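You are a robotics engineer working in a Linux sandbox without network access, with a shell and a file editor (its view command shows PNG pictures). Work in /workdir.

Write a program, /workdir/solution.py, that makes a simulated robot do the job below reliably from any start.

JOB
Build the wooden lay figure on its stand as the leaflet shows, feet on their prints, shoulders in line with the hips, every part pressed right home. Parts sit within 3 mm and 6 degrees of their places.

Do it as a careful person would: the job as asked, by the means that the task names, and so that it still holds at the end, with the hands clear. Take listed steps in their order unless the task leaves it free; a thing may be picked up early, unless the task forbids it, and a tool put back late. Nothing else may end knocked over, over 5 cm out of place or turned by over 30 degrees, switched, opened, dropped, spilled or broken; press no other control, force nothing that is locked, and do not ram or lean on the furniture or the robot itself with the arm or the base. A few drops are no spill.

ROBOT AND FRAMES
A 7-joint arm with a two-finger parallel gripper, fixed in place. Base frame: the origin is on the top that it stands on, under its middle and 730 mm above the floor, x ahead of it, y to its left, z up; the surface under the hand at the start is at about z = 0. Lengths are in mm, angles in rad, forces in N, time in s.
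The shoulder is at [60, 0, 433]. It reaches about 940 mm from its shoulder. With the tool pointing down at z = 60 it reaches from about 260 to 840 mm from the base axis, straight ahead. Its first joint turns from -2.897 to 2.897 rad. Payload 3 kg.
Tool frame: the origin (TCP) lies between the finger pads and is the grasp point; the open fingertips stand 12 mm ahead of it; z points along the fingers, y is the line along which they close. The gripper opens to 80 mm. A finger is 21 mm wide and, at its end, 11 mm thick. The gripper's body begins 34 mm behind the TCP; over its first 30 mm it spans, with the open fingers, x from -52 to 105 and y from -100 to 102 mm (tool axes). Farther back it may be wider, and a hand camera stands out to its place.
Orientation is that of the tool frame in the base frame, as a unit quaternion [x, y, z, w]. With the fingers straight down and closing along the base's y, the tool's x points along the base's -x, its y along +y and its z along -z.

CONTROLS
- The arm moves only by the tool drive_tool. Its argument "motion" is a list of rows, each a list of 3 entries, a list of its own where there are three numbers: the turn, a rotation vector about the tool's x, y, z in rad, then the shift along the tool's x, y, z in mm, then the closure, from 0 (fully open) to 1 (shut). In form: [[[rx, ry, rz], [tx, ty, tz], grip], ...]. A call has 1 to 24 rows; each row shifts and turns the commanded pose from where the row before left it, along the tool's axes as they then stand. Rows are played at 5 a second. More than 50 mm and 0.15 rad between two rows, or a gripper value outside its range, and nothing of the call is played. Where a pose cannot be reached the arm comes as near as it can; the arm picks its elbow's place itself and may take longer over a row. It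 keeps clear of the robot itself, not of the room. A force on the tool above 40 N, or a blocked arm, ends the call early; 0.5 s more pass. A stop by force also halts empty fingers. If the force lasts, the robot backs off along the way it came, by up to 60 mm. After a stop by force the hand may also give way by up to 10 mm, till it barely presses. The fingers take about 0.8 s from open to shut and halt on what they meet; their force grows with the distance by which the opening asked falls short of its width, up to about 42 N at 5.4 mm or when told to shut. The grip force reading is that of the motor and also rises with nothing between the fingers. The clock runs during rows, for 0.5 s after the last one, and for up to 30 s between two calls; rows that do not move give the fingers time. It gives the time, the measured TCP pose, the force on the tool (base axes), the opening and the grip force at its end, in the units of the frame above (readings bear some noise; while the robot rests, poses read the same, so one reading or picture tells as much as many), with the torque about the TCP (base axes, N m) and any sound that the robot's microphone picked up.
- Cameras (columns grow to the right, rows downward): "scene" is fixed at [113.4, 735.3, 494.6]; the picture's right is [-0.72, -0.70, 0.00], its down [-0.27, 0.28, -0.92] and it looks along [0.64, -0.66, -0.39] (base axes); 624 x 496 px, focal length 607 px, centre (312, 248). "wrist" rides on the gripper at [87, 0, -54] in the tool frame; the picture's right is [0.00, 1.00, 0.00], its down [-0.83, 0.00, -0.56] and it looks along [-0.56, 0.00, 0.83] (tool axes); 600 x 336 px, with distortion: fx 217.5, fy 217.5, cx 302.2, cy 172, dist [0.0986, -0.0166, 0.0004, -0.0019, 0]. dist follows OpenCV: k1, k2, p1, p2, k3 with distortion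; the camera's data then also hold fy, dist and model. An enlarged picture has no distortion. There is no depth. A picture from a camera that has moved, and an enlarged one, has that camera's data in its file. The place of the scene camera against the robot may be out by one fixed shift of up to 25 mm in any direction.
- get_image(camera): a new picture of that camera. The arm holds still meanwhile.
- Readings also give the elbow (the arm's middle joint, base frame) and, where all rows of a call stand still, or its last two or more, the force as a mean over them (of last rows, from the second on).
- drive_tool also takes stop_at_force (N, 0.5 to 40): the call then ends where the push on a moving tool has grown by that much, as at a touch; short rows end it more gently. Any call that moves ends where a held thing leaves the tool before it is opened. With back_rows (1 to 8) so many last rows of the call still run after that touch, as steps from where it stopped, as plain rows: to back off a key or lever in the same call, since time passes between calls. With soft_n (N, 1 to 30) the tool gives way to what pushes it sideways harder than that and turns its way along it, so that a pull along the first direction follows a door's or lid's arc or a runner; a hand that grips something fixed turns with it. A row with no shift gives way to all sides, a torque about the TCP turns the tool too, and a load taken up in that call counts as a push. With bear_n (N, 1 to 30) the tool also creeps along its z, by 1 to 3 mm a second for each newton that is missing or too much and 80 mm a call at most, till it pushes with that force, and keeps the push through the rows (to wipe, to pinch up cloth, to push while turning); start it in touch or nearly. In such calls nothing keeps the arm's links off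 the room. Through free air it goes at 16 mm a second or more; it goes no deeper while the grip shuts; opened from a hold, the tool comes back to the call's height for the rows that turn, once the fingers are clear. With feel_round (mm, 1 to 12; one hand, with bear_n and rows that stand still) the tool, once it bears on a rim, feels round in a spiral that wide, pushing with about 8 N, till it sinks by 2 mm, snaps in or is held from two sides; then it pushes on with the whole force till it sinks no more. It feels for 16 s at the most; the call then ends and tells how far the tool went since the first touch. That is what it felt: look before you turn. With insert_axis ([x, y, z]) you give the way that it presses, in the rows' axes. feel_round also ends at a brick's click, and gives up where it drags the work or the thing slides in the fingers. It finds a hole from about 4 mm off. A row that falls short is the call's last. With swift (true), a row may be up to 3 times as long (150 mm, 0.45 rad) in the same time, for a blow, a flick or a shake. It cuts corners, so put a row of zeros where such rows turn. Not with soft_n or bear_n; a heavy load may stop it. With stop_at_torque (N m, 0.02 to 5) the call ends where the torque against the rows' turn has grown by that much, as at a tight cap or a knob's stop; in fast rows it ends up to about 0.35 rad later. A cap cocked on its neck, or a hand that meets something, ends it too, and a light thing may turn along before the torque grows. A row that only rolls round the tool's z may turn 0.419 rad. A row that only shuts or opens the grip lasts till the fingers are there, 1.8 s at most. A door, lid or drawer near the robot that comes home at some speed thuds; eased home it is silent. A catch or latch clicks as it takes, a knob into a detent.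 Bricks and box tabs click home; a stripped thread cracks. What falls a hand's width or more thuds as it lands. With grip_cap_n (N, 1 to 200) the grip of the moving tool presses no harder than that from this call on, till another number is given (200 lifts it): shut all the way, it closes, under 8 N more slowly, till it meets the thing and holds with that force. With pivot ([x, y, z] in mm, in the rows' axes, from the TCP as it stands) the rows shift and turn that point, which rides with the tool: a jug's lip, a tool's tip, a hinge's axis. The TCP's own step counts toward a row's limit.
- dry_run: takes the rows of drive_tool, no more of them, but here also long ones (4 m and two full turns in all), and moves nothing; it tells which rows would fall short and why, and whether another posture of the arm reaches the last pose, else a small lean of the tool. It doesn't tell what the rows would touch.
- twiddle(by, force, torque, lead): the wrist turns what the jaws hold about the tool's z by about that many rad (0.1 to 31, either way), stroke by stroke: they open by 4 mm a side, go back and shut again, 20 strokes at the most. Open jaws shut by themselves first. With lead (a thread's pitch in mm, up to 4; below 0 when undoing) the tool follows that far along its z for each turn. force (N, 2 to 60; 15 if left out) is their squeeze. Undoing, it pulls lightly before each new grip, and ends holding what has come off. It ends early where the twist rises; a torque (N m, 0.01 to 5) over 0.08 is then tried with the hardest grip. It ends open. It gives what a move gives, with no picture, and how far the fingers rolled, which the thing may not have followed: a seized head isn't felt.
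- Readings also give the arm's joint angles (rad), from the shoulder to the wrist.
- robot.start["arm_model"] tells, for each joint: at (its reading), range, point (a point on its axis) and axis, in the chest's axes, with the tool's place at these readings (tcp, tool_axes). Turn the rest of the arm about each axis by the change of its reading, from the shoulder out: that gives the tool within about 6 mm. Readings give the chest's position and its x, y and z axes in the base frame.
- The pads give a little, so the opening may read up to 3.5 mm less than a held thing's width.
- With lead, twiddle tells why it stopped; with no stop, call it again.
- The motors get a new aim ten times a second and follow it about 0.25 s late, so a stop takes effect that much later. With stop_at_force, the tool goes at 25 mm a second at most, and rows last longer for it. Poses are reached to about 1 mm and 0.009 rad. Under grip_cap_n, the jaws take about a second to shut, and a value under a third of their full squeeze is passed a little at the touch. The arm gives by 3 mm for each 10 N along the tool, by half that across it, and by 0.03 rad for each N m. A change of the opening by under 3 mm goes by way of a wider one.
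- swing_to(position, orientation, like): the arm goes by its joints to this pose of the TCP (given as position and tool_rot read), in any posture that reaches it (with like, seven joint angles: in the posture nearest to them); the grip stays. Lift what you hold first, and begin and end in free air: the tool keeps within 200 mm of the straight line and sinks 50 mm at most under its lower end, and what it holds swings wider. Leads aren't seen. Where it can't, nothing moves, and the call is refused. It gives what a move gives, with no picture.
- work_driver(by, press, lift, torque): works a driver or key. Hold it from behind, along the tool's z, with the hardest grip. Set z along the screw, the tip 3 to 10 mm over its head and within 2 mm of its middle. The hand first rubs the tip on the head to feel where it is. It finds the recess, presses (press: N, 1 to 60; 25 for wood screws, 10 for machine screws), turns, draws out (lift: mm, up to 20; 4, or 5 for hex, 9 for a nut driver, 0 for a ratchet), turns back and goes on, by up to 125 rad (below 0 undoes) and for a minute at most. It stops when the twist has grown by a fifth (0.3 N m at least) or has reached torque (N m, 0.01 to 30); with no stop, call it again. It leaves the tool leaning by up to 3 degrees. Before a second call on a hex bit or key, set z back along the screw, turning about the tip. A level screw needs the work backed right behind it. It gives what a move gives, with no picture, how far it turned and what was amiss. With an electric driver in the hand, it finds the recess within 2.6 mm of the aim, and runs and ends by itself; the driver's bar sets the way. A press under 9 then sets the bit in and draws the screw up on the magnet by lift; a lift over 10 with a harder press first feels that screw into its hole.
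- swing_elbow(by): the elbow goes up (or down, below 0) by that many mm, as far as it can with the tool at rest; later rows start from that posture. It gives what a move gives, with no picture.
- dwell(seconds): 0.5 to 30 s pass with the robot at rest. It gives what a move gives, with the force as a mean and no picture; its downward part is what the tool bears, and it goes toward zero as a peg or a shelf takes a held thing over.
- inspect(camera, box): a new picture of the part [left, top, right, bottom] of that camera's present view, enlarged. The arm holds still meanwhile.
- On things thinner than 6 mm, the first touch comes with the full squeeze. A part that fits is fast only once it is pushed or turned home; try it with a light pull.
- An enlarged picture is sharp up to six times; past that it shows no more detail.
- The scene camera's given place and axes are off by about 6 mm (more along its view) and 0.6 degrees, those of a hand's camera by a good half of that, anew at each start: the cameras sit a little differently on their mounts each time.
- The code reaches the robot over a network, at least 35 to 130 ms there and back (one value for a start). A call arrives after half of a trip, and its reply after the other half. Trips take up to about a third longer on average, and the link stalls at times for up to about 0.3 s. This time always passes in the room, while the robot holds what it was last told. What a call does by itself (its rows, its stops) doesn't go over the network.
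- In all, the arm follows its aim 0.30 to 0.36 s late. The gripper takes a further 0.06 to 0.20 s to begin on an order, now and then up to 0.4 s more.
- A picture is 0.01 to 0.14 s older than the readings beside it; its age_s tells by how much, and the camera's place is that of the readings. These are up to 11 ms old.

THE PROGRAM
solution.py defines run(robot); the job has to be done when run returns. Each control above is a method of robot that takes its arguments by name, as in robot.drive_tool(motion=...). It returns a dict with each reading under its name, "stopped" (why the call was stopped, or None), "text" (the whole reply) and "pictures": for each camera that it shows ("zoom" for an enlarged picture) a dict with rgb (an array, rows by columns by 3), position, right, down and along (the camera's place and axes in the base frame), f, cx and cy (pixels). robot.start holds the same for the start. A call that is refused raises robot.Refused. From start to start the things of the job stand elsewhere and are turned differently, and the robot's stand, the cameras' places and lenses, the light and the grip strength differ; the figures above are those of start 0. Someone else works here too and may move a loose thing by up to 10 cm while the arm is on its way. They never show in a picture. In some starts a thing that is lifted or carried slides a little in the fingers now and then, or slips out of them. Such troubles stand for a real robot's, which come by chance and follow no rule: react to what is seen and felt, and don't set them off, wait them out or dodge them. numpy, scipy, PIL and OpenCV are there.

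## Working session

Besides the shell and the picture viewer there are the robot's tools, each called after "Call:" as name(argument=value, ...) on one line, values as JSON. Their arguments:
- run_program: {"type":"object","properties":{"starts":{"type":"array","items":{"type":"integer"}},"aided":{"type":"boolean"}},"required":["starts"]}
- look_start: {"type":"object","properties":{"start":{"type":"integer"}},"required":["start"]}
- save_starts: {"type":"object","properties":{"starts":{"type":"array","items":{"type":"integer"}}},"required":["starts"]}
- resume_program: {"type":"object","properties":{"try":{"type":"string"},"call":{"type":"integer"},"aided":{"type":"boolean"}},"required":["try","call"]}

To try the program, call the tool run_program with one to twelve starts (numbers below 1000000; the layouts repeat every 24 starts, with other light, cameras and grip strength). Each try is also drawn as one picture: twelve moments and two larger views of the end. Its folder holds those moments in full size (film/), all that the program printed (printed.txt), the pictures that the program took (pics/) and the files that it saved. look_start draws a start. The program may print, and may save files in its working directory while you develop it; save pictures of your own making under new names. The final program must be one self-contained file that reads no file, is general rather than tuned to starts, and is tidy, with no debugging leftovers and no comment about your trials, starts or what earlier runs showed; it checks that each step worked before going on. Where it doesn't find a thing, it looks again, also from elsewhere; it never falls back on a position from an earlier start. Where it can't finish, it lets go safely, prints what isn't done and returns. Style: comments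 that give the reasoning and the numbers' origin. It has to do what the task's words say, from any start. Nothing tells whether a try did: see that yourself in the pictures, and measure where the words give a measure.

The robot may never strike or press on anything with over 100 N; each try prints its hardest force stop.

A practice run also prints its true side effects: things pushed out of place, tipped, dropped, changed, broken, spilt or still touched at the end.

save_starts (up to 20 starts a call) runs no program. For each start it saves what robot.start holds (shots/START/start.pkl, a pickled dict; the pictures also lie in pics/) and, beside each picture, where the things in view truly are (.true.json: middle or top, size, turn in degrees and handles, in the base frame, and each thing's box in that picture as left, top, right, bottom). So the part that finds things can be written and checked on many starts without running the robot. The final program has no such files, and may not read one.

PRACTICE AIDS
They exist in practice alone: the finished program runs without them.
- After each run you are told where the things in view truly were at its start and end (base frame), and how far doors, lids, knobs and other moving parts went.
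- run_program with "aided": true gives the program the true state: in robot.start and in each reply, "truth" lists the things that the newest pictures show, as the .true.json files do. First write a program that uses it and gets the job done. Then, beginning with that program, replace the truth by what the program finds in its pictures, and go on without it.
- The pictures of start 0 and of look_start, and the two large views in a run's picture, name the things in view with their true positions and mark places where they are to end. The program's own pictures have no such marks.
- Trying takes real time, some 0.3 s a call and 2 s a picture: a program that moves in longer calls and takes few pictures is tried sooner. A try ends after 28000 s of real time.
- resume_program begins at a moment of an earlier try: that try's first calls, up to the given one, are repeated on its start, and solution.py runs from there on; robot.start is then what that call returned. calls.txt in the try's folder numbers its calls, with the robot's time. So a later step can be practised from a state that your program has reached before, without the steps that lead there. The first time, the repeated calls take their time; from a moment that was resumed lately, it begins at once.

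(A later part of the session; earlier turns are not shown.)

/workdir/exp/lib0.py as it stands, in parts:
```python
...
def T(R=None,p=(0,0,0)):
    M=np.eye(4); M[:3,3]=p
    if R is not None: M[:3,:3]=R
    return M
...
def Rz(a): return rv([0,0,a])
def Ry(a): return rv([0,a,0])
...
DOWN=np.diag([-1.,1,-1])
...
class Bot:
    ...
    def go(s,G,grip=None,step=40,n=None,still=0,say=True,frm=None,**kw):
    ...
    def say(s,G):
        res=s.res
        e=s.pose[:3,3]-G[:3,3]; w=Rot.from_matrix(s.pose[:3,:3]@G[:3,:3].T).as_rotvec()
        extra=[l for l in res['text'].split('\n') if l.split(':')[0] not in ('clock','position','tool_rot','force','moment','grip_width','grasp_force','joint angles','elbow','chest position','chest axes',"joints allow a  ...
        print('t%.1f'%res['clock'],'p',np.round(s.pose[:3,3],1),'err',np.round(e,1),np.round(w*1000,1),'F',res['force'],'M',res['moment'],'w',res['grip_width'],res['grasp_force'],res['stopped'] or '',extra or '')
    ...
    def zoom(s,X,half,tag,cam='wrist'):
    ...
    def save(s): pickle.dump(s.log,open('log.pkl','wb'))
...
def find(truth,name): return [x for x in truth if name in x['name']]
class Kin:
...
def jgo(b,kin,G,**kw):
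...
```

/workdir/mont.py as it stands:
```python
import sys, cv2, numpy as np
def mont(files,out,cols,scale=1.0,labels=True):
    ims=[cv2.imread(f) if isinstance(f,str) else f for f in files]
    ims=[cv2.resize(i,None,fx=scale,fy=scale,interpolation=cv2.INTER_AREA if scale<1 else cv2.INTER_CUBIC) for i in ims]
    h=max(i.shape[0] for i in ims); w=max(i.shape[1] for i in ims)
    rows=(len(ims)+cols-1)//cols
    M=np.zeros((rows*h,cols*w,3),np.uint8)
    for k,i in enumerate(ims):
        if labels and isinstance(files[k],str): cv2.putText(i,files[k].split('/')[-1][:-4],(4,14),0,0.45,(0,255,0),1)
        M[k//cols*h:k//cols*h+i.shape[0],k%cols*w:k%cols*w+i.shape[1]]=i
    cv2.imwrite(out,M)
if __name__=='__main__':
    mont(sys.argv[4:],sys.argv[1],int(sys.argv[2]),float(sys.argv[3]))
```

Call:
run_program(starts=[9], aided=true)

```text
start 9: the program ran to its end; ended at 240 s after 137 calls; force stops 0; side effects: none; picture: runs/007_start9/film.png
truly, at the start (base frame, mm): wooden pelvis middle [650.0, 396.0, 23.0], turned 16.0 degrees; wooden arm middle [252.0, 115.0, 73.0], turned -180.0 degrees; wooden arm middle [328.0, 115.0, 73.0], turned 0.0 degrees; wooden foot middle [740.0, 298.0, 23.0], turned 166.0 degrees; wooden shin middle [460.0, 347.0, 41.0], turned -12.0 degrees; wooden thigh middle [783.0, 240.0, 45.0], turned -179.0 degrees; wooden foot middle [595.0, 334.0, 23.0], turned 79.0 degrees; wooden shin middle [285.0, 238.0, 41.0], turned 34.0 degrees; wooden thigh middle [523.0, 366.0, 45.0], turned -71.0 degrees; waist ball middle [436.0, 296.0, 22.0], turned -130.0 degrees; wooden chest middle [634.0, 149.0, 35.0], turned 58.0 degrees; neck piece middle [483.0, 395.0, 7.0], turned -1.0 degrees; egg-shaped head middle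 [761.0, 185.0, 25.0], turned 19.0 degrees; lay figure leaflet middle [429.0, -109.0, 133.0], turned -170.0 degrees; figure stand middle [480.0, 200.0, 23.0], turned 180.0 degrees; lay figure work mat middle [480.0, 210.0, 59.0], turned -180.0 degrees
truly, at the end (base frame, mm): wooden pelvis middle [650.0, 396.0, 23.0], turned 16.0 degrees; wooden arm middle [252.0, 115.0, 73.0], turned -180.0 degrees; wooden arm middle [328.0, 115.0, 73.0], turned 0.0 degrees; wooden foot middle [740.0, 298.0, 23.0], turned 166.0 degrees; wooden shin middle [460.0, 347.0, 41.0], turned -12.0 degrees; wooden thigh middle [783.0, 240.0, 45.0], turned -179.0 degrees; wooden foot middle [595.0, 334.0, 23.0], turned 79.0 degrees; wooden shin middle [285.0, 238.0, 41.0], turned 34.0 degrees; wooden thigh middle [523.0, 366.0, 45.0], turned -71.0 degrees; waist ball middle [436.0, 296.0, 22.0], turned -130.0 degrees; wooden chest middle [634.0, 149.0, 35.0], turned 58.0 degrees; neck piece middle [483.0, 395.0, 7.0], turned -1.0 degrees; egg-shaped head middle [761.0, 185.0, 25.0], turned 19.0 degrees; figure stand middle [480.0, 200.0, 23.0], turned 180.0 degrees; lay figure work mat middle [480.0, 210.0, 59.0], turned -180.0 degrees; lay figure leaflet middle [429.0, -109.0, 133.0], turned -170.0 degrees
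14.5] err [-0.4 -1.5  0.8] [ 1.8  0.3 -2.2] F [0.0, -0.3, -0.1] M [0.01, -0.01, -0.05] w 80.1 0.0  
t161.8 p [357.7 295.3 112.8] err [-0.  -0.7 -0.4] [ 6. -2.  0.] F [0.7, -0.7, 0.5] M [0.03, 0.02, -0.02] w 80.1 0.0  
t165.4 p [413.6 350.9 110.9] err [-0.6 -1.1  0.1] [-1.6  1.1 -2.6] F [0.4, 0.6, -0.3] M [0.01, 0.03, 0.04] w 80.1 0.1  
t172.5 p [413.5 239.5 111.1] err [-0.7 -0.5  0.3] [ 0.6 -4.4  1. ] F [-0.2, 0.1, -0.6] M [-0.01, 0.02, 0.02] w 80.1 0.0  
t176.2 p [461.4 295.5 113.8] err [-1.1 -0.5  0.2] [ 2.6 -2.3 -5.8] F [0.1, -0.6, 0.1] M [-0.02, -0.02, 0.01] w 80.1 0.0  
t178.2 p [399.  295.9 113.9] err [-1.4 -0.1  1.2] [4.2 0.3 1.6] F [0.2, 0.2, -0.7] M [0.0, 0.0, -0.02] w 80.1 0.0  
t181.5 p [568.2 148.8 113.4] err [-2.5 -0.2  0.4] [ 0.  2. -6.] F [-0.8, 0.4, 0.0] M [0.05, -0.03, -0.01] w 80.1 0.1  
t185.3 p [615.6 193.9 114. ] err [-0.5 -1.   0.6] [ 2.3  3.3 -2.6] F [0.3, 0.2, -0.3] M [-0.03, -0.02, -0.02] w 80.1 0.1  
t192.5 p [616.  103.3 113.2] err [-0.1  0.2 -0.2] [ 5.6 -1.  -1.8] F [-0.4, -0.2, 0.0] M [0.0, -0.02, -0.03] w 80.1 0.1  
t196.1 p [666.2 148.9 114.8] err [-1.5 -0.1  1.4] [ 8.  -2.3  0.8] F [0.2, -0.4, -0.8] M [0.01, 0.0, 0.02] w 80.1 0.1  
t198.3 p [605.  149.6 114. ] err [-1.9  0.6  0.6] [-2.2 -3.6 -1.8] F [0.5, 0.0, -0.7] M [-0.01, 0.04, -0.01] w 80.1 0.0  
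t202.2 p [387.7 393.7 112.9] err [-2.  -1.3  1.5] [2. 0. 0.] F [-0.1, 0.0, 0.2] M [0.02, 0.04, 0.0] w 80.1 0.1  
t205.6 p [455.3 466.2 113.9] err [ 0.6 -1.5  0.7] [ 0.   0.  -3.8] F [-0.4, 0.1, 0.5] M [-0.02, -0.03, -0.03] w 80.1 0.1  
t212.7 p [453.7 322.3 115.2] err [-1. -0.  2.] [ 0.6 -4.4 -1.8] F [0.4, 0.7, 0.2] M [0.0, -0.01, -0.01] w 80.1 0.0  
t216.5 p [502.5 395.3 112.9] err [0.2 0.3 1.1] [ 2.6 -2.3 -5.8] F [-0.2, 0.7, 0.0] M [-0.01, 0.01, -0.02] w 80.1 0.1  
t218.3 p [438.5 394.4 112.4] err [-0.5 -0.6  2.3] [ 0.2 -3.6  2. ] F [-0.2, -0.8, -0.6] M [0.03, 0.01, -0.01] w 80.1 0.1  
t222.6 p [684.  183.  115.8] err [-2.5 -2.   2.9] [ 4.  2. -4.] F [-0.6, 0.1, -0.1] M [-0.01, -0.01, 0.0] w 80.1 0.0  
t226.4 p [738.2 237.6 111.8] err [-2.3 -0.   1.5] [ 1.1  1.7 -3.8] F [-0.3, -0.5, 0.1] M [0.0, -0.01, -0.01] w 80.1 0.3  
t233.6 p [739.8 130.3 111.9] err [-0.7 -2.1  1.6] [1.7 1.1 1. ] F [0.0, -0.2, -0.1] M [0.02, 0.01, 0.0] w 80.1 0.1  
t237.2 p [789.8 184.9 114.7] err [-0.1 -0.1  2.5] [ 2.6 -0.3 -5.8] F [-0.7, -0.4, -0.7] M [0.04, 0.03, -0.02] w 80.1 0.2  
t239.4 p [727.2 185.1 114.1] err [-1.1  0.1  2.5] [ 3.8 -1.7 -2.4] F [-0.4, -0.2, 0.3] M [0.02, 0.0, 0.01] w 80.1 0.1
```

```bash
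cd /workdir; cat > ml.py <<'EOF'
import sys,pickle,cv2
from mont import mont
L=pickle.load(open(sys.argv[1]+'/log.pkl','rb'))
if len(sys.argv)==2: print([(i,l['tag']) for i,l in enumerate(L)]); sys.exit()
idx=eval(sys.argv[4])
ims=[]
for i in idx:
    im=L[i]['pic']['rgb'][:,:,::-1].copy(); cv2.putText(im,str(i),(4,20),0,.7,(0,255,0),2); ims.append(im)
mont(ims,'v/a.jpg',int(sys.argv[2]),float(sys.argv[3]))
EOF
python3 ml.py runs/007_start9 | sed "s/wooden //g;s/'//g"; python3 ml.py runs/007_start9 3 0.85 "[6,9,11,12,13,14,17,18,28,29,30,33,38,48,52]"
```

```text
[(0, stand), (1, stand), (2, stand), (3, stand), (4, stand), (5, stand), (6, pelvis), (7, pelvis), (8, pelvis), (9, pelvis), (10, pelvis), (11, arm), (12, arm), (13, arm), (14, arm), (15, arm), (16, arm), (17, arm), (18, arm), (19, arm), (20, arm), (21, foot), (22, foot), (23, foot), (24, foot), (25, foot), (26, shin), (27, shin), (28, shin), (29, shin), (30, shin), (31, thigh), (32, thigh), (33, thigh), (34, thigh), (35, thigh), (36, foot), (37, foot), (38, foot), (39, foot), (40, foot), (41, waist ball), (42, waist ball), (43, waist ball), (44, waist ball), (45, waist ball), (46, chest), (47, chest), (48, chest), (49, chest), (50, chest), (51, neck piece), (52, neck piece), (53, neck piece), (54, neck piece), (55, neck piece), (56, egg-shaped head), (57, egg-shaped head), (58, egg-shaped head), (59, egg-shaped head), (60, egg-shaped head)]
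```

View /workdir/v/a.jpg

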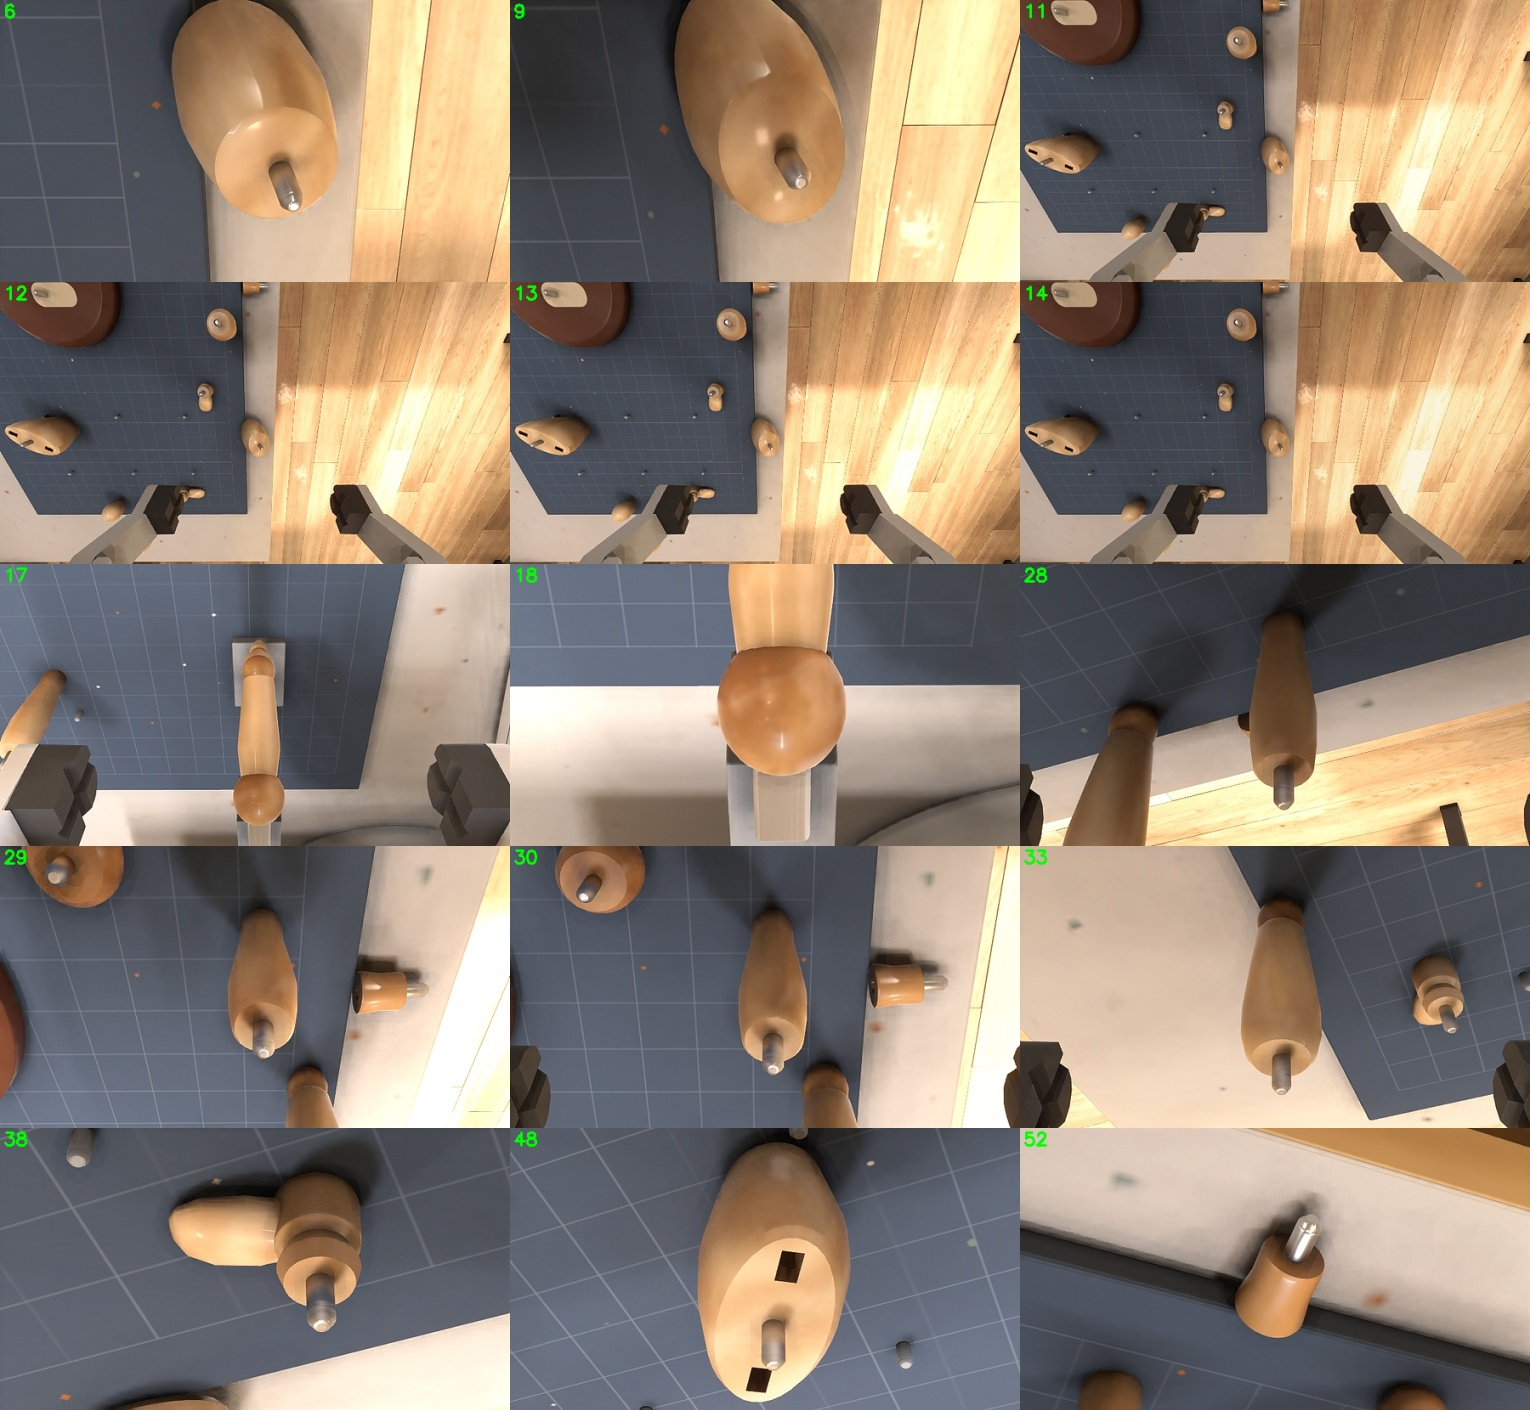

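```bash
cd /workdir; sed -n 10,20p runs/007_start9/printed.txt | cut -c1-330
```

```text
t48.8 p [679.6 395.7 109.2] err [ 0.7 -0.3 -1. ] [ 2.2  1.7 -1.8] F [-0.6, 0.4, 0.4] M [0.04, 0.0, 0.0] w 80.1 0.0  
t51.5 p [613.3 395.  113.4] err [-1.1 -1.  -0.3] [-2.4 -1.7 -3.8] F [-0.3, -0.3, -0.4] M [-0.01, -0.01, -0.02] w 80.1 0.0  
no ik
no ik
no ik
no ik
no ik
no ik
t63.2 p [377.8 113.9 150.9] err [ 0.5 -1.  -0.5] [-0.  -4.  -2.4] F [-0.4, 0.8, -0.1] M [0.01, 0.0, 0.02] w 80.1 0.1  
t68.1 p [357.2 154.8 150.4] err [ 0.2 -0.1 -1. ] [-0.9  1.8  0.9] F [0.7, 0.3, -0.2] M [-0.01, -0.01, -0.02] w 80.1 0.1  
t77.9 p [664.7 297.7 110.4] err [-0.8 -0.3 -0.5] [ 2. -6.  2.] F [0.5, -0.7, 1.0] M [0.03, -0.04, 0.01] w 80.1 0.0  
```

```bash
cd /workdir; cat > t_rect.py <<'EOF'
import pickle,numpy as np,cv2
L=pickle.load(open('runs/007_start9/log.pkl','rb'))
def rect(p,O,ex,ey,n,m,res):
    j,i=np.meshgrid(np.arange(n)-n/2+.5,np.arange(m)-m/2+.5)
    X=np.array(O)+j[...,None]*res*np.array(ex)+i[...,None]*res*np.array(ey)-p['position']
    z=X@p['along']; u=p['cx']+p['f']*(X@p['right'])/z-.5; v=p['cy']+p['f']*(X@p['down'])/z-.5
    return cv2.remap(p['rgb'],u.astype('f4'),v.astype('f4'),cv2.INTER_LINEAR)[:,:,::-1].copy()
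ims=[]
for k in (1,4,5):
    im=rect(L[k]['pic'],[480,200,28],[1,0,0],[0,-1,0],500,500,.25)
    for a in range(10,500,40): 
        for b in range(10,500,40): cv2.circle(im,(a,b),1,(0,255,0) if (a,b)!=(250,250) else (255,0,0),-1)
    ims.append(im)
    g=im[:,:,0]>150
    n,lab,st,c=cv2.connectedComponentsWithStats(g.astype('u1'))
    print([(np.round((s[:2]+s[2:4]/2-250)*.25,1),s[2:4]*.25) for s in st[1:] if s[4]>3000])
cv2.imwrite('v/a.jpg',np.hstack(ims))
EOF
python3 t_rect.py; python3 -c "
import json
for x in json.load(open('shots/19/pics/000_scene.true.json'))['things']: print(x['name'],x['centre'],x['yaw'],x['tilt'],round((x['centre'][0]**2+x['centre'][1]**2)**.5))
print(open('shots/19/pics/000_scene.json').read())"
```

```text
[(array([-14.2,  -8.6]), array([19.5 , 40.25])), (array([14.8, -8.8]), array([19.5, 40. ]))]
[(array([-14.9,  -7.9]), array([19.25, 39.75])), (array([14.1, -8.1]), array([19.25, 39.75]))]
[(array([-15.9,  -7.8]), array([19.25, 40.  ])), (array([22.4, -0.6]), array([38.25, 54.75]))]
wooden pelvis [680.0, -8.0, 27.0] -69.0 0 680
wooden arm [402.0, 15.0, 73.0] -180.0 2 402
wooden arm [478.0, 15.0, 73.0] 0.0 2 478
wooden foot [824.0, 297.0, 19.0] -158.0 15 876
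wooden shin [777.0, 267.0, 41.0] -143.0 0 822
wooden thigh [819.0, 75.0, 45.0] 143.0 0 822
wooden foot [580.0, 199.0, 23.0] 38.0 0 613
wooden shin [579.0, 249.0, 41.0] -26.0 0 630
wooden thigh [890.0, 72.0, 45.0] 49.0 0 893
waist ball [280.0, 228.0, 14.0] -91.0 0 361
wooden chest [739.0, 193.0, 35.0] 163.0 0 764
neck piece [378.0, 243.0, 21.0] 105.0 0 449
egg-shaped head [515.0, -38.0, 25.0] 65.0 0 516
lay figure leaflet [615.0, -197.0, 133.0] 175.0 0 646
figure stand [630.0, 100.0, 23.0] 180.0 0 638
lay figure work mat [630.0, 110.0, 59.0] -180.0 0 640
{"position": [-6.4, 789.7, 346.7], "right": [-0.6404, -0.7681, 0.0], "down": [-0.1909, 0.1592, -0.9686], "along": [0.7439, -0.6203, -0.2486], "f": 595.3, "cx": 312.0, "cy": 248.0, "age_s": 0.044}
```

View /workdir/v/a.jpg

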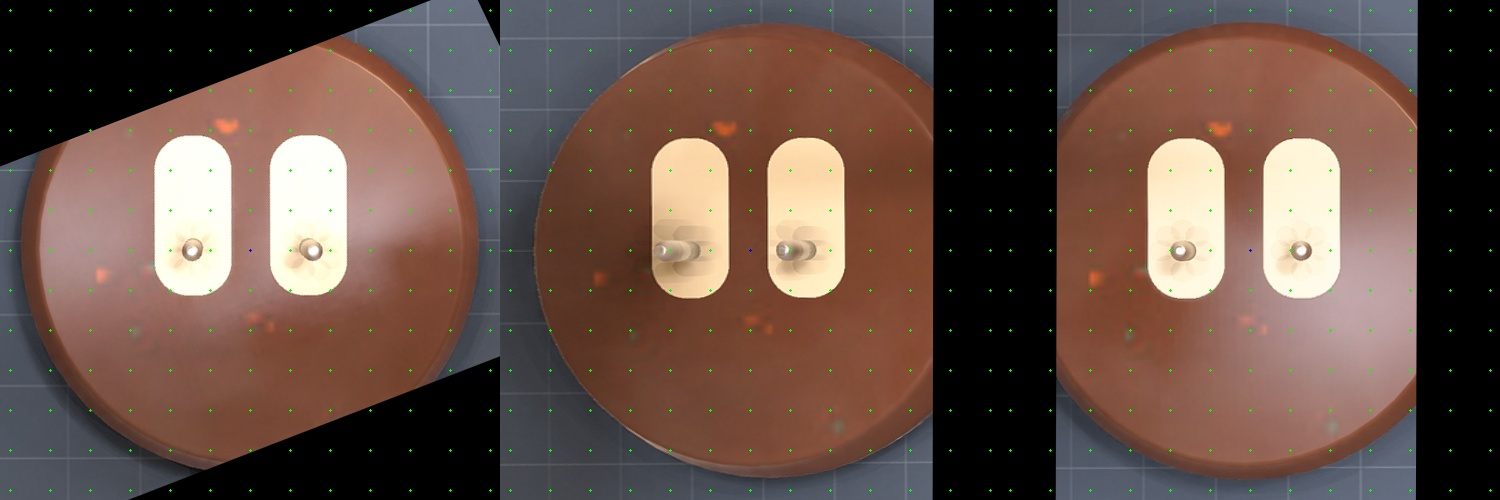

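```bash
cd /workdir; cat >> exp/lib0.py <<'EOF'
def fine(b,G,n=2,tol=.35):
    for i in range(n):
        e=G[:3,3]-b.pose[:3,3]; w=Rot.from_matrix(G[:3,:3]@b.pose[:3,:3].T).as_rotvec()
        if np.linalg.norm(e)<tol and np.linalg.norm(w)<.005: break
        b.go(G,frm=b.pose,still=1,say=False)
    b.cmd=G.copy()
def up(G,d): return T(None,[0,0,d])@G
EOF
cat > exp/e3.py <<'EOF'
def run(robot):
    b=Bot(robot); tr=b.truth; kin=Kin(robot.start)
    try:
        C=b.sc['position']
        def near(name,xy): return min(find(tr,name),key=lambda x:np.hypot(x['centre'][0]-xy[0],x['centre'][1]-xy[1]))
        for name,xy in [('foot',(580,199)),('shin',(579,249)),('thigh',(819,75)),('pelvis',(0,0)),('waist',(0,0)),('chest',(0,0)),('neck',(0,0)),('head',(0,0)),('arm',(478,15))]:
            x=near(name,xy); X=np.array(x['centre']); yaw=np.radians(x['yaw']); h=x['size'][2]
            X[2]=x['foot_top_z'][1]+3.5; ty=0
            if name=='foot': X+=Rz(yaw)@[0,9.5,0]; ty=yaw
            if name=='pelvis': ty=yaw
            if name=='chest': ty=yaw-np.pi
            if name=='head': X[2]=30; ty=.6
            if name=='arm': X=np.array([476,15,112.])
            G=T(Rz(ty)@DOWN,X)
            print('==',name)
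            b.grip=.45
            jgo(b,kin,up(G,200-X[2])); b.go(up(G,25),say=False); fine(b,up(G,25)); b.zoom(np.array(x['centre']),h*.7,name+' pre')
            b.go(G,say=False,still=1); fine(b,G); b.say(G)
            b.go(G,grip=1,still=2)
            b.go(up(G,200-X[2]))
            off=b.pose[:3,:3].T@(np.array(x['centre'])-X)
            cen=lambda: b.pose[:3,3]+b.pose[:3,:3]@off
            b.zoom(cen(),h*.6+3,name+' hand')
            P=np.array([290,500,C[2]+off[2]]); az=np.arctan2(*(C-P)[1::-1])
            for R in (Rz(az)@DOWN,Rz(az-np.pi/2)@DOWN,Rz(az)@Ry(-1.1)@DOWN):
                if jgo(b,kin,T(R,P)): b.zoom(cen(),h*.6+3,name+' show','scene')
                if name=='arm': b.zoom(b.pose[:3,3],25,name+' show','scene')
            jgo(b,kin,up(G,200-X[2])); b.go(up(G,4),say=False); fine(b,up(G,4))
            b.go(up(G,-1),stop_at_force=4)
            b.go(b.cmd,grip=.45,still=1)
            b.go(up(G,200-X[2]),frm=b.pose)
    finally: b.save()
EOF
cat exp/lib0.py exp/e3.py > solution.py
```

```text
(no output)
```

Call:
run_program(starts=[19], aided=true)

```text
start 19: the program ran to its end; ended at 439 s after 242 calls; force stops 8, the hardest at 54 N; side effects: none; picture: runs/008_start19/film.png
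truly, at the start (base frame, mm): wooden pelvis middle [680.0, -8.0, 27.0], turned -69.0 degrees; wooden arm middle [402.0, 15.0, 73.0], turned -180.0 degrees; wooden arm middle [478.0, 15.0, 73.0], turned 0.0 degrees; wooden foot middle [824.0, 297.0, 19.0], turned -158.0 degrees; wooden shin middle [777.0, 267.0, 41.0], turned -143.0 degrees; wooden thigh middle [819.0, 75.0, 45.0], turned 143.0 degrees; wooden foot middle [580.0, 199.0, 23.0], turned 38.0 degrees; wooden shin middle [579.0, 249.0, 41.0], turned -26.0 degrees; wooden thigh middle [890.0, 72.0, 45.0], turned 49.0 degrees; waist ball middle [280.0, 228.0, 14.0], turned -91.0 degrees; wooden chest middle [739.0, 193.0, 35.0], turned 163.0 degrees; neck piece middle [378.0, 243.0, 21.0], turned 105.0 degrees; egg-shaped head middle [515.0, -38.0, 25.0], turned 65.0 degrees; lay figure leaflet middle [615.0, -197.0, 133.0], turned 175.0 degrees; figure stand middle [630.0, 100.0, 23.0], turned 180.0 degrees; lay figure work mat middle [630.0, 110.0, 59.0], turned -180.0 degrees
truly, at the end (base frame, mm): wooden pelvis middle [680.0, -7.0, 27.0], turned -64.0 degrees; wooden arm middle [402.0, 15.0, 73.0], turned -180.0 degrees; wooden arm middle [478.0, 15.0, 74.0], turned 0.0 degrees; wooden foot middle [824.0, 297.0, 19.0], turned -158.0 degrees; wooden shin middle [777.0, 267.0, 41.0], turned -143.0 degrees; wooden thigh middle [817.0, 75.0, 45.0], turned 135.0 degrees; wooden foot middle [579.0, 199.0, 23.0], turned 38.0 degrees; wooden shin middle [579.0, 249.0, 41.0], turned -13.0 degrees; wooden thigh middle [890.0, 72.0, 45.0], turned 49.0 degrees; waist ball middle [278.0, 229.0, 14.0], turned -92.0 degrees; wooden chest middle [738.0, 193.0, 35.0], turned 167.0 degrees; neck piece middle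 [378.0, 242.0, 21.0], turned 105.0 degrees; egg-shaped head middle [515.0, -38.0, 25.0], turned 65.0 degrees; figure stand middle [630.0, 100.0, 23.0], turned 180.0 degrees; lay figure work mat middle [630.0, 110.0, 59.0], turned 180.0 degrees; lay figure leaflet middle [615.0, -197.0, 133.0], turned 175.0 degrees
long as the tool got"]
t390.8 p [517.9 -38.4  89.9] err [ 2.9 -0.4 60.9] [125.4  61.8  15. ] F [0.8, -0.4, 1.1] M [0.06, 0.08, -0.06] w 43.9 0.0  ['mean force: [0.68, -0.35, 1.21]', 'stops so far: 8, the hardest at 54 N']
t392.1 p [515.7 -38.1 198.5] err [ 0.7 -0.1 -1.5] [-3.8 -1.2  3. ] F [0.2, 0.2, 0.3] M [-0.01, 0.02, 0.0] w 43.9 0.2  ['stops so far: 8, the hardest at 54 N']
== arm
t395.9 p [476.2  16.  199.4] err [ 0.2  1.  -0.6] [-8. -2.  6.] F [0.6, -0.3, 0.0] M [0.01, -0.03, 0.04] w 43.9 0.1  ['stops so far: 8, the hardest at 54 N']
t402.6 p [475.9  15.2 111.7] err [-0.1  0.2 -0.3] [-2.  6.  4.] F [-0.1, 0.0, -0.4] M [0.02, 0.0, 0.0] w 43.9 0.1  ['stops so far: 8, the hardest at 54 N']
t404.3 p [475.9  15.2 111.7] err [-0.1  0.2 -0.3] [0. 6. 4.] F [0.3, -1.1, 0.2] M [0.03, 0.0, 0.07] w 16.1 44.0  ['mean force: [-0.05, -0.19, 0.1]', 'stops so far: 8, the hardest at 54 N']
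t405.6 p [476.   15.5 199.8] err [ 0.   0.5 -0.2] [-2.  2.  4.] F [-0.2, 0.6, -1.4] M [-0.03, 0.0, 0.01] w 15.3 44.1  ['stops so far: 8, the hardest at 54 N']
t412.8 p [289.1 499.4 386.3] err [-0.9 -0.6  0.6] [-1.9  0.8  2.5] F [-0.3, 0.0, -0.2] M [-0.01, -0.02, 0.03] w 15.3 43.7  ['stops so far: 8, the hardest at 54 N']
t417.4 p [288.9 500.1 385.3] err [-1.1  0.1 -0.4] [0.  0.  8.8] F [-0.6, 0.7, -0.4] M [-0.03, 0.0, 0.01] w 15.3 44.4  ['stops so far: 8, the hardest at 54 N']
t425.0 p [289.2 499.5 385. ] err [-0.8 -0.5 -0.7] [-1.4  4.7  3.8] F [-0.3, 0.1, -0.5] M [0.01, 0.0, 0.0] w 15.3 43.9  ['stops so far: 8, the hardest at 54 N']
t432.1 p [476.3  14.8 200.3] err [ 0.3 -0.2  0.3] [2. 2. 4.] F [0.0, 0.3, -0.4] M [-0.02, 0.05, 0.01] w 15.3 44.6  ['stops so far: 8, the hardest at 54 N']
t436.6 p [476.9  15.2 116. ] err [0.9 0.2 5. ] [ -6. -10.  -6.] F [2.6, -0.6, 1.9] M [-0.01, -0.05, 0.03] w 15.3 43.9 stopped in row 1: the force on the tool changed by as much as was asked; the commanded pose now lies on the row's line, as far along as the tool got ['stops so far: 8, the hardest at 54 N', "stopped in row 1: the force on the tool changed by as much as was asked; the commanded pose now lies on the row's line, as far along as the tool got"]
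t438.1 p [474.9  14.2 116.2] err [-1.1 -0.8  5.2] [ 2. -4. -6.] F [0.2, 0.2, -0.3] M [0.0, -0.03, 0.02] w 44.4 0.2  ['mean force: [1.13, -0.15, 0.4]', 'stops so far: 8, the hardest at 54 N']
t439.4 p [475.7  15.6 199.6] err [-0.3  0.6 -0.4] [-6.  2.  4.] F [-0.4, 0.0, -0.4] M [-0.01, -0.03, 0.02] w 44.4 0.1  ['stops so far: 8, the hardest at 54 N']
```

```bash
cd /workdir; sed "s/'stops so far[^']*'//; s/'mean force[^']*'//; s/; the commanded pose.*//; s/M \[[^]]*\]//" runs/008_start19/printed.txt | awk '/==/{print;n=0;next} {n++; if(n==2||n==3||n==4||n==9||(/stopped/)) print}' | cut -c1-200; python3 ml.py runs/008_start19 | sed "s/'//g"
```

```text
== foot
t9.5 p [574.6 206.1  42. ] err [ 0.4 -0.4  0.5] [ 0.   0.  -1.4] F [0.9, -0.3, -0.6]  w 44.0 0.1  
t11.2 p [574.6 206.1  42. ] err [ 0.4 -0.4  0.5] [ 0.   0.  -1.4] F [0.2, -1.0, 0.1]  w 3.7 44.2  []
t12.7 p [573.7 206.2 200.2] err [-0.5 -0.3  0.2] [ 0.   0.  -1.4] F [-0.7, 0.1, 0.5]  w 3.7 44.2  
t38.6 p [573.6 207.1  42. ] err [-0.6  0.6  1.5] [-0.7  1.9 -1.4] F [0.4, 0.3, 1.1]  w 3.7 44.3 stopped in row 1: the force on the tool changed by as much as was asked
== shin
t51.5 p [578.6 248.8  77.1] err [-0.4 -0.2 -0.4] [-2.  2.  4.] F [0.2, -0.6, 0.8]  w 43.2 0.0  
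t53.3 p [578.6 248.7  77.1] err [-0.4 -0.3 -0.4] [-2.  0. -4.] F [0.1, -0.1, -0.1]  w 3.2 44.7  []
t54.8 p [578.6 248.5 200.3] err [-0.4 -0.5  0.3] [ 0. -4.  0.] F [0.4, 1.3, 0.2]  w 3.2 43.7  
t84.6 p [579.2 248.9  77. ] err [ 0.2 -0.1  0.5] [4. 4. 4.] F [-0.2, -0.7, 0.2]  w 3.5 44.4 stopped in row 1: the force on the tool changed by as much as was asked
== thigh
t97.7 p [818.9  75.4  86.2] err [-0.1  0.4  0.7] [ 2. -6.  2.] F [-0.3, -0.2, -1.3]  w 43.5 0.0  
t99.4 p [819.1  75.6  85.5] err [0.1 0.6 0. ] [ 6. -4.  2.] F [-0.1, -0.6, 0.3]  w 3.3 44.0  []
t100.7 p [818.5  74.4 199.8] err [-0.5 -0.6 -0.2] [ 6. -4.  2.] F [-0.1, -0.3, 0.2]  w 3.3 44.0  
t132.2 p [819.1  75.4  88.1] err [0.1 0.4 3.6] [ 2.  0. -2.] F [-0.7, -0.8, -0.3]  w 3.4 44.1 stopped in row 1: the force on the tool changed by as much as was asked
== pelvis
t146.3 p [679.7  -8.1  49.3] err [-0.3 -0.1 -0.2] [ 1.6 -1.1 -5.5] F [-0.8, -0.2, 0.3]  w 43.6 0.0  
t148.2 p [679.7  -8.   49.3] err [-0.3  0.  -0.2] [ 0.5 -2.8  1.7] F [0.6, -0.7, 0.6]  w 3.5 43.9  []
t149.7 p [678.8  -7.5 199.7] err [-1.2  0.5 -0.3] [ 1.6 -1.1  0.5] F [-0.2, -0.8, -0.1]  w 3.5 44.2  
t187.1 p [680.8  -7.6  49.6] err [0.8 0.4 1.1] [3.9 2.2 3.3] F [1.3, 0.3, 0.1]  w 3.1 44.4  
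== waist
t200.2 p [280.6 227.2  30.4] err [ 0.6 -0.8 -0.1] [ 2. -2.  8.] F [0.6, 0.0, -0.8]  w 43.4 0.1  
t201.8 p [280.6 227.1  30.4] err [ 0.6 -0.9 -0.1] [ 2. -2.  8.] F [-0.3, 0.2, 0.5]  w 3.4 44.1  []
t204.3 p [280.3 226.9 199.8] err [ 0.3 -1.1 -0.2] [ 0. -4.  4.] F [0.4, -0.5, 0.3]  w 3.4 43.7  
t235.9 p [278.9 228.6  30.2] err [-1.1  0.6  0.7] [ 2. -2. -2.] F [0.1, 0.1, 0.2]  w 3.3 44.1 stopped in row 1: the force on the tool changed by as much as was asked
== chest
t253.7 p [739.1 192.6  65.2] err [ 0.1 -0.4 -0.3] [0.  0.  3.6] F [-0.1, 0.0, 0.0]  w 43.5 0.0  
t255.4 p [739.  192.6  65.2] err [ 0.  -0.4 -0.3] [0.  0.  1.6] F [0.2, 0.0, -0.7]  w 3.2 44.0  []
t256.9 p [739.1 193.2 199.8] err [ 0.1  0.2 -0.2] [0.  0.  1.6] F [0.5, -0.1, -0.8]  w 3.2 44.2  
t289.7 p [739.6 193.   65.4] err [0.6 0.  0.9] [2.3 1.7 3.6] F [0.5, -0.3, 0.1]  w 3.1 44.6 stopped in row 1: the force on the tool changed by as much as was asked
== neck
t303.5 p [378.1 243.2  37.5] err [0.1 0.2 0. ] [ 8. -2. -6.] F [-0.3, 0.5, -0.3]  w 43.7 0.0  
t305.3 p [377.7 243.6  37.5] err [-0.3  0.6  0. ] [ 8. -2. -6.] F [0.0, 0.5, 0.1]  w 3.7 44.1  []
t307.1 p [376.2 241.8 198.9] err [-1.8 -1.2 -1.1] [ 8.  0. -4.] F [-0.7, -0.3, -0.7]  w 3.7 44.3  
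t339.3 p [378.  242.4  37.1] err [ 0.  -0.6  0.6] [ 8.  0. -2.] F [0.1, 0.1, 0.5]  w 3.7 44.1 stopped in row 1: the force on the tool changed by as much as was asked
== head
t355.8 p [517.9 -36.4  90.5] err [ 2.9  1.6 60.5] [121.8  67.   17.5] F [0.4, -1.0, 3.0]  w 43.5 0.0 stopped in row 2: the force on the tool passed its limit at 40 N (the readings are from after the s
t357.7 p [518.1 -36.4  90.8] err [ 3.1  1.6 60.8] [119.1  62.   16.9] F [1.2, -1.6, 4.7]  w 0.0 33.2  [, ]
t359.4 p [527.3 -54.6 259.2] err [ 12.3 -16.6  59.2] [114.1  64.6  15. ] F [0.4, 0.9, 0.1]  w 0.0 33.1  []
t389.3 p [518.6 -39.2  89.5] err [ 3.6 -1.2 60.5] [126.8  64.4  17.5] F [0.9, 0.0, 1.1]  w 0.0 0.0 stopped in row 1: the force on the tool changed by as much as was asked
== arm
t402.6 p [475.9  15.2 111.7] err [-0.1  0.2 -0.3] [-2.  6.  4.] F [-0.1, 0.0, -0.4]  w 43.9 0.1  []
t404.3 p [475.9  15.2 111.7] err [-0.1  0.2 -0.3] [0. 6. 4.] F [0.3, -1.1, 0.2]  w 16.1 44.0  [, ]
t405.6 p [476.   15.5 199.8] err [ 0.   0.5 -0.2] [-2.  2.  4.] F [-0.2, 0.6, -1.4]  w 15.3 44.1  []
t436.6 p [476.9  15.2 116. ] err [0.9 0.2 5. ] [ -6. -10.  -6.] F [2.6, -0.6, 1.9]  w 15.3 43.9 stopped in row 1: the force on the tool changed by as much as was asked
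[(0, foot pre), (1, foot hand), (2, foot show), (3, foot show), (4, foot show), (5, shin pre), (6, shin hand), (7, shin show), (8, shin show), (9, shin show), (10, thigh pre), (11, thigh hand), (12, thigh show), (13, thigh show), (14, thigh show), (15, pelvis pre), (16, pelvis hand), (17, pelvis show), (18, pelvis show), (19, pelvis show), (20, waist pre), (21, waist hand), (22, waist show), (23, waist show), (24, waist show), (25, chest pre), (26, chest hand), (27, chest show), (28, chest show), (29, chest show), (30, neck pre), (31, neck hand), (32, neck show), (33, neck show), (34, neck show), (35, head pre), (36, head hand), (37, head show), (38, head show), (39, head show), (40, arm pre), (41, arm hand), (42, arm show), (43, arm show), (44, arm show), (45, arm show), (46, arm show), (47, arm show)]
```

```bash
cd /workdir; python3 ml.py runs/008_start19 4 0.62 "[2,3,4,7,12,14,17,18,19,22,27,28,32,34,43,45]"
```

```text
(no output)
```

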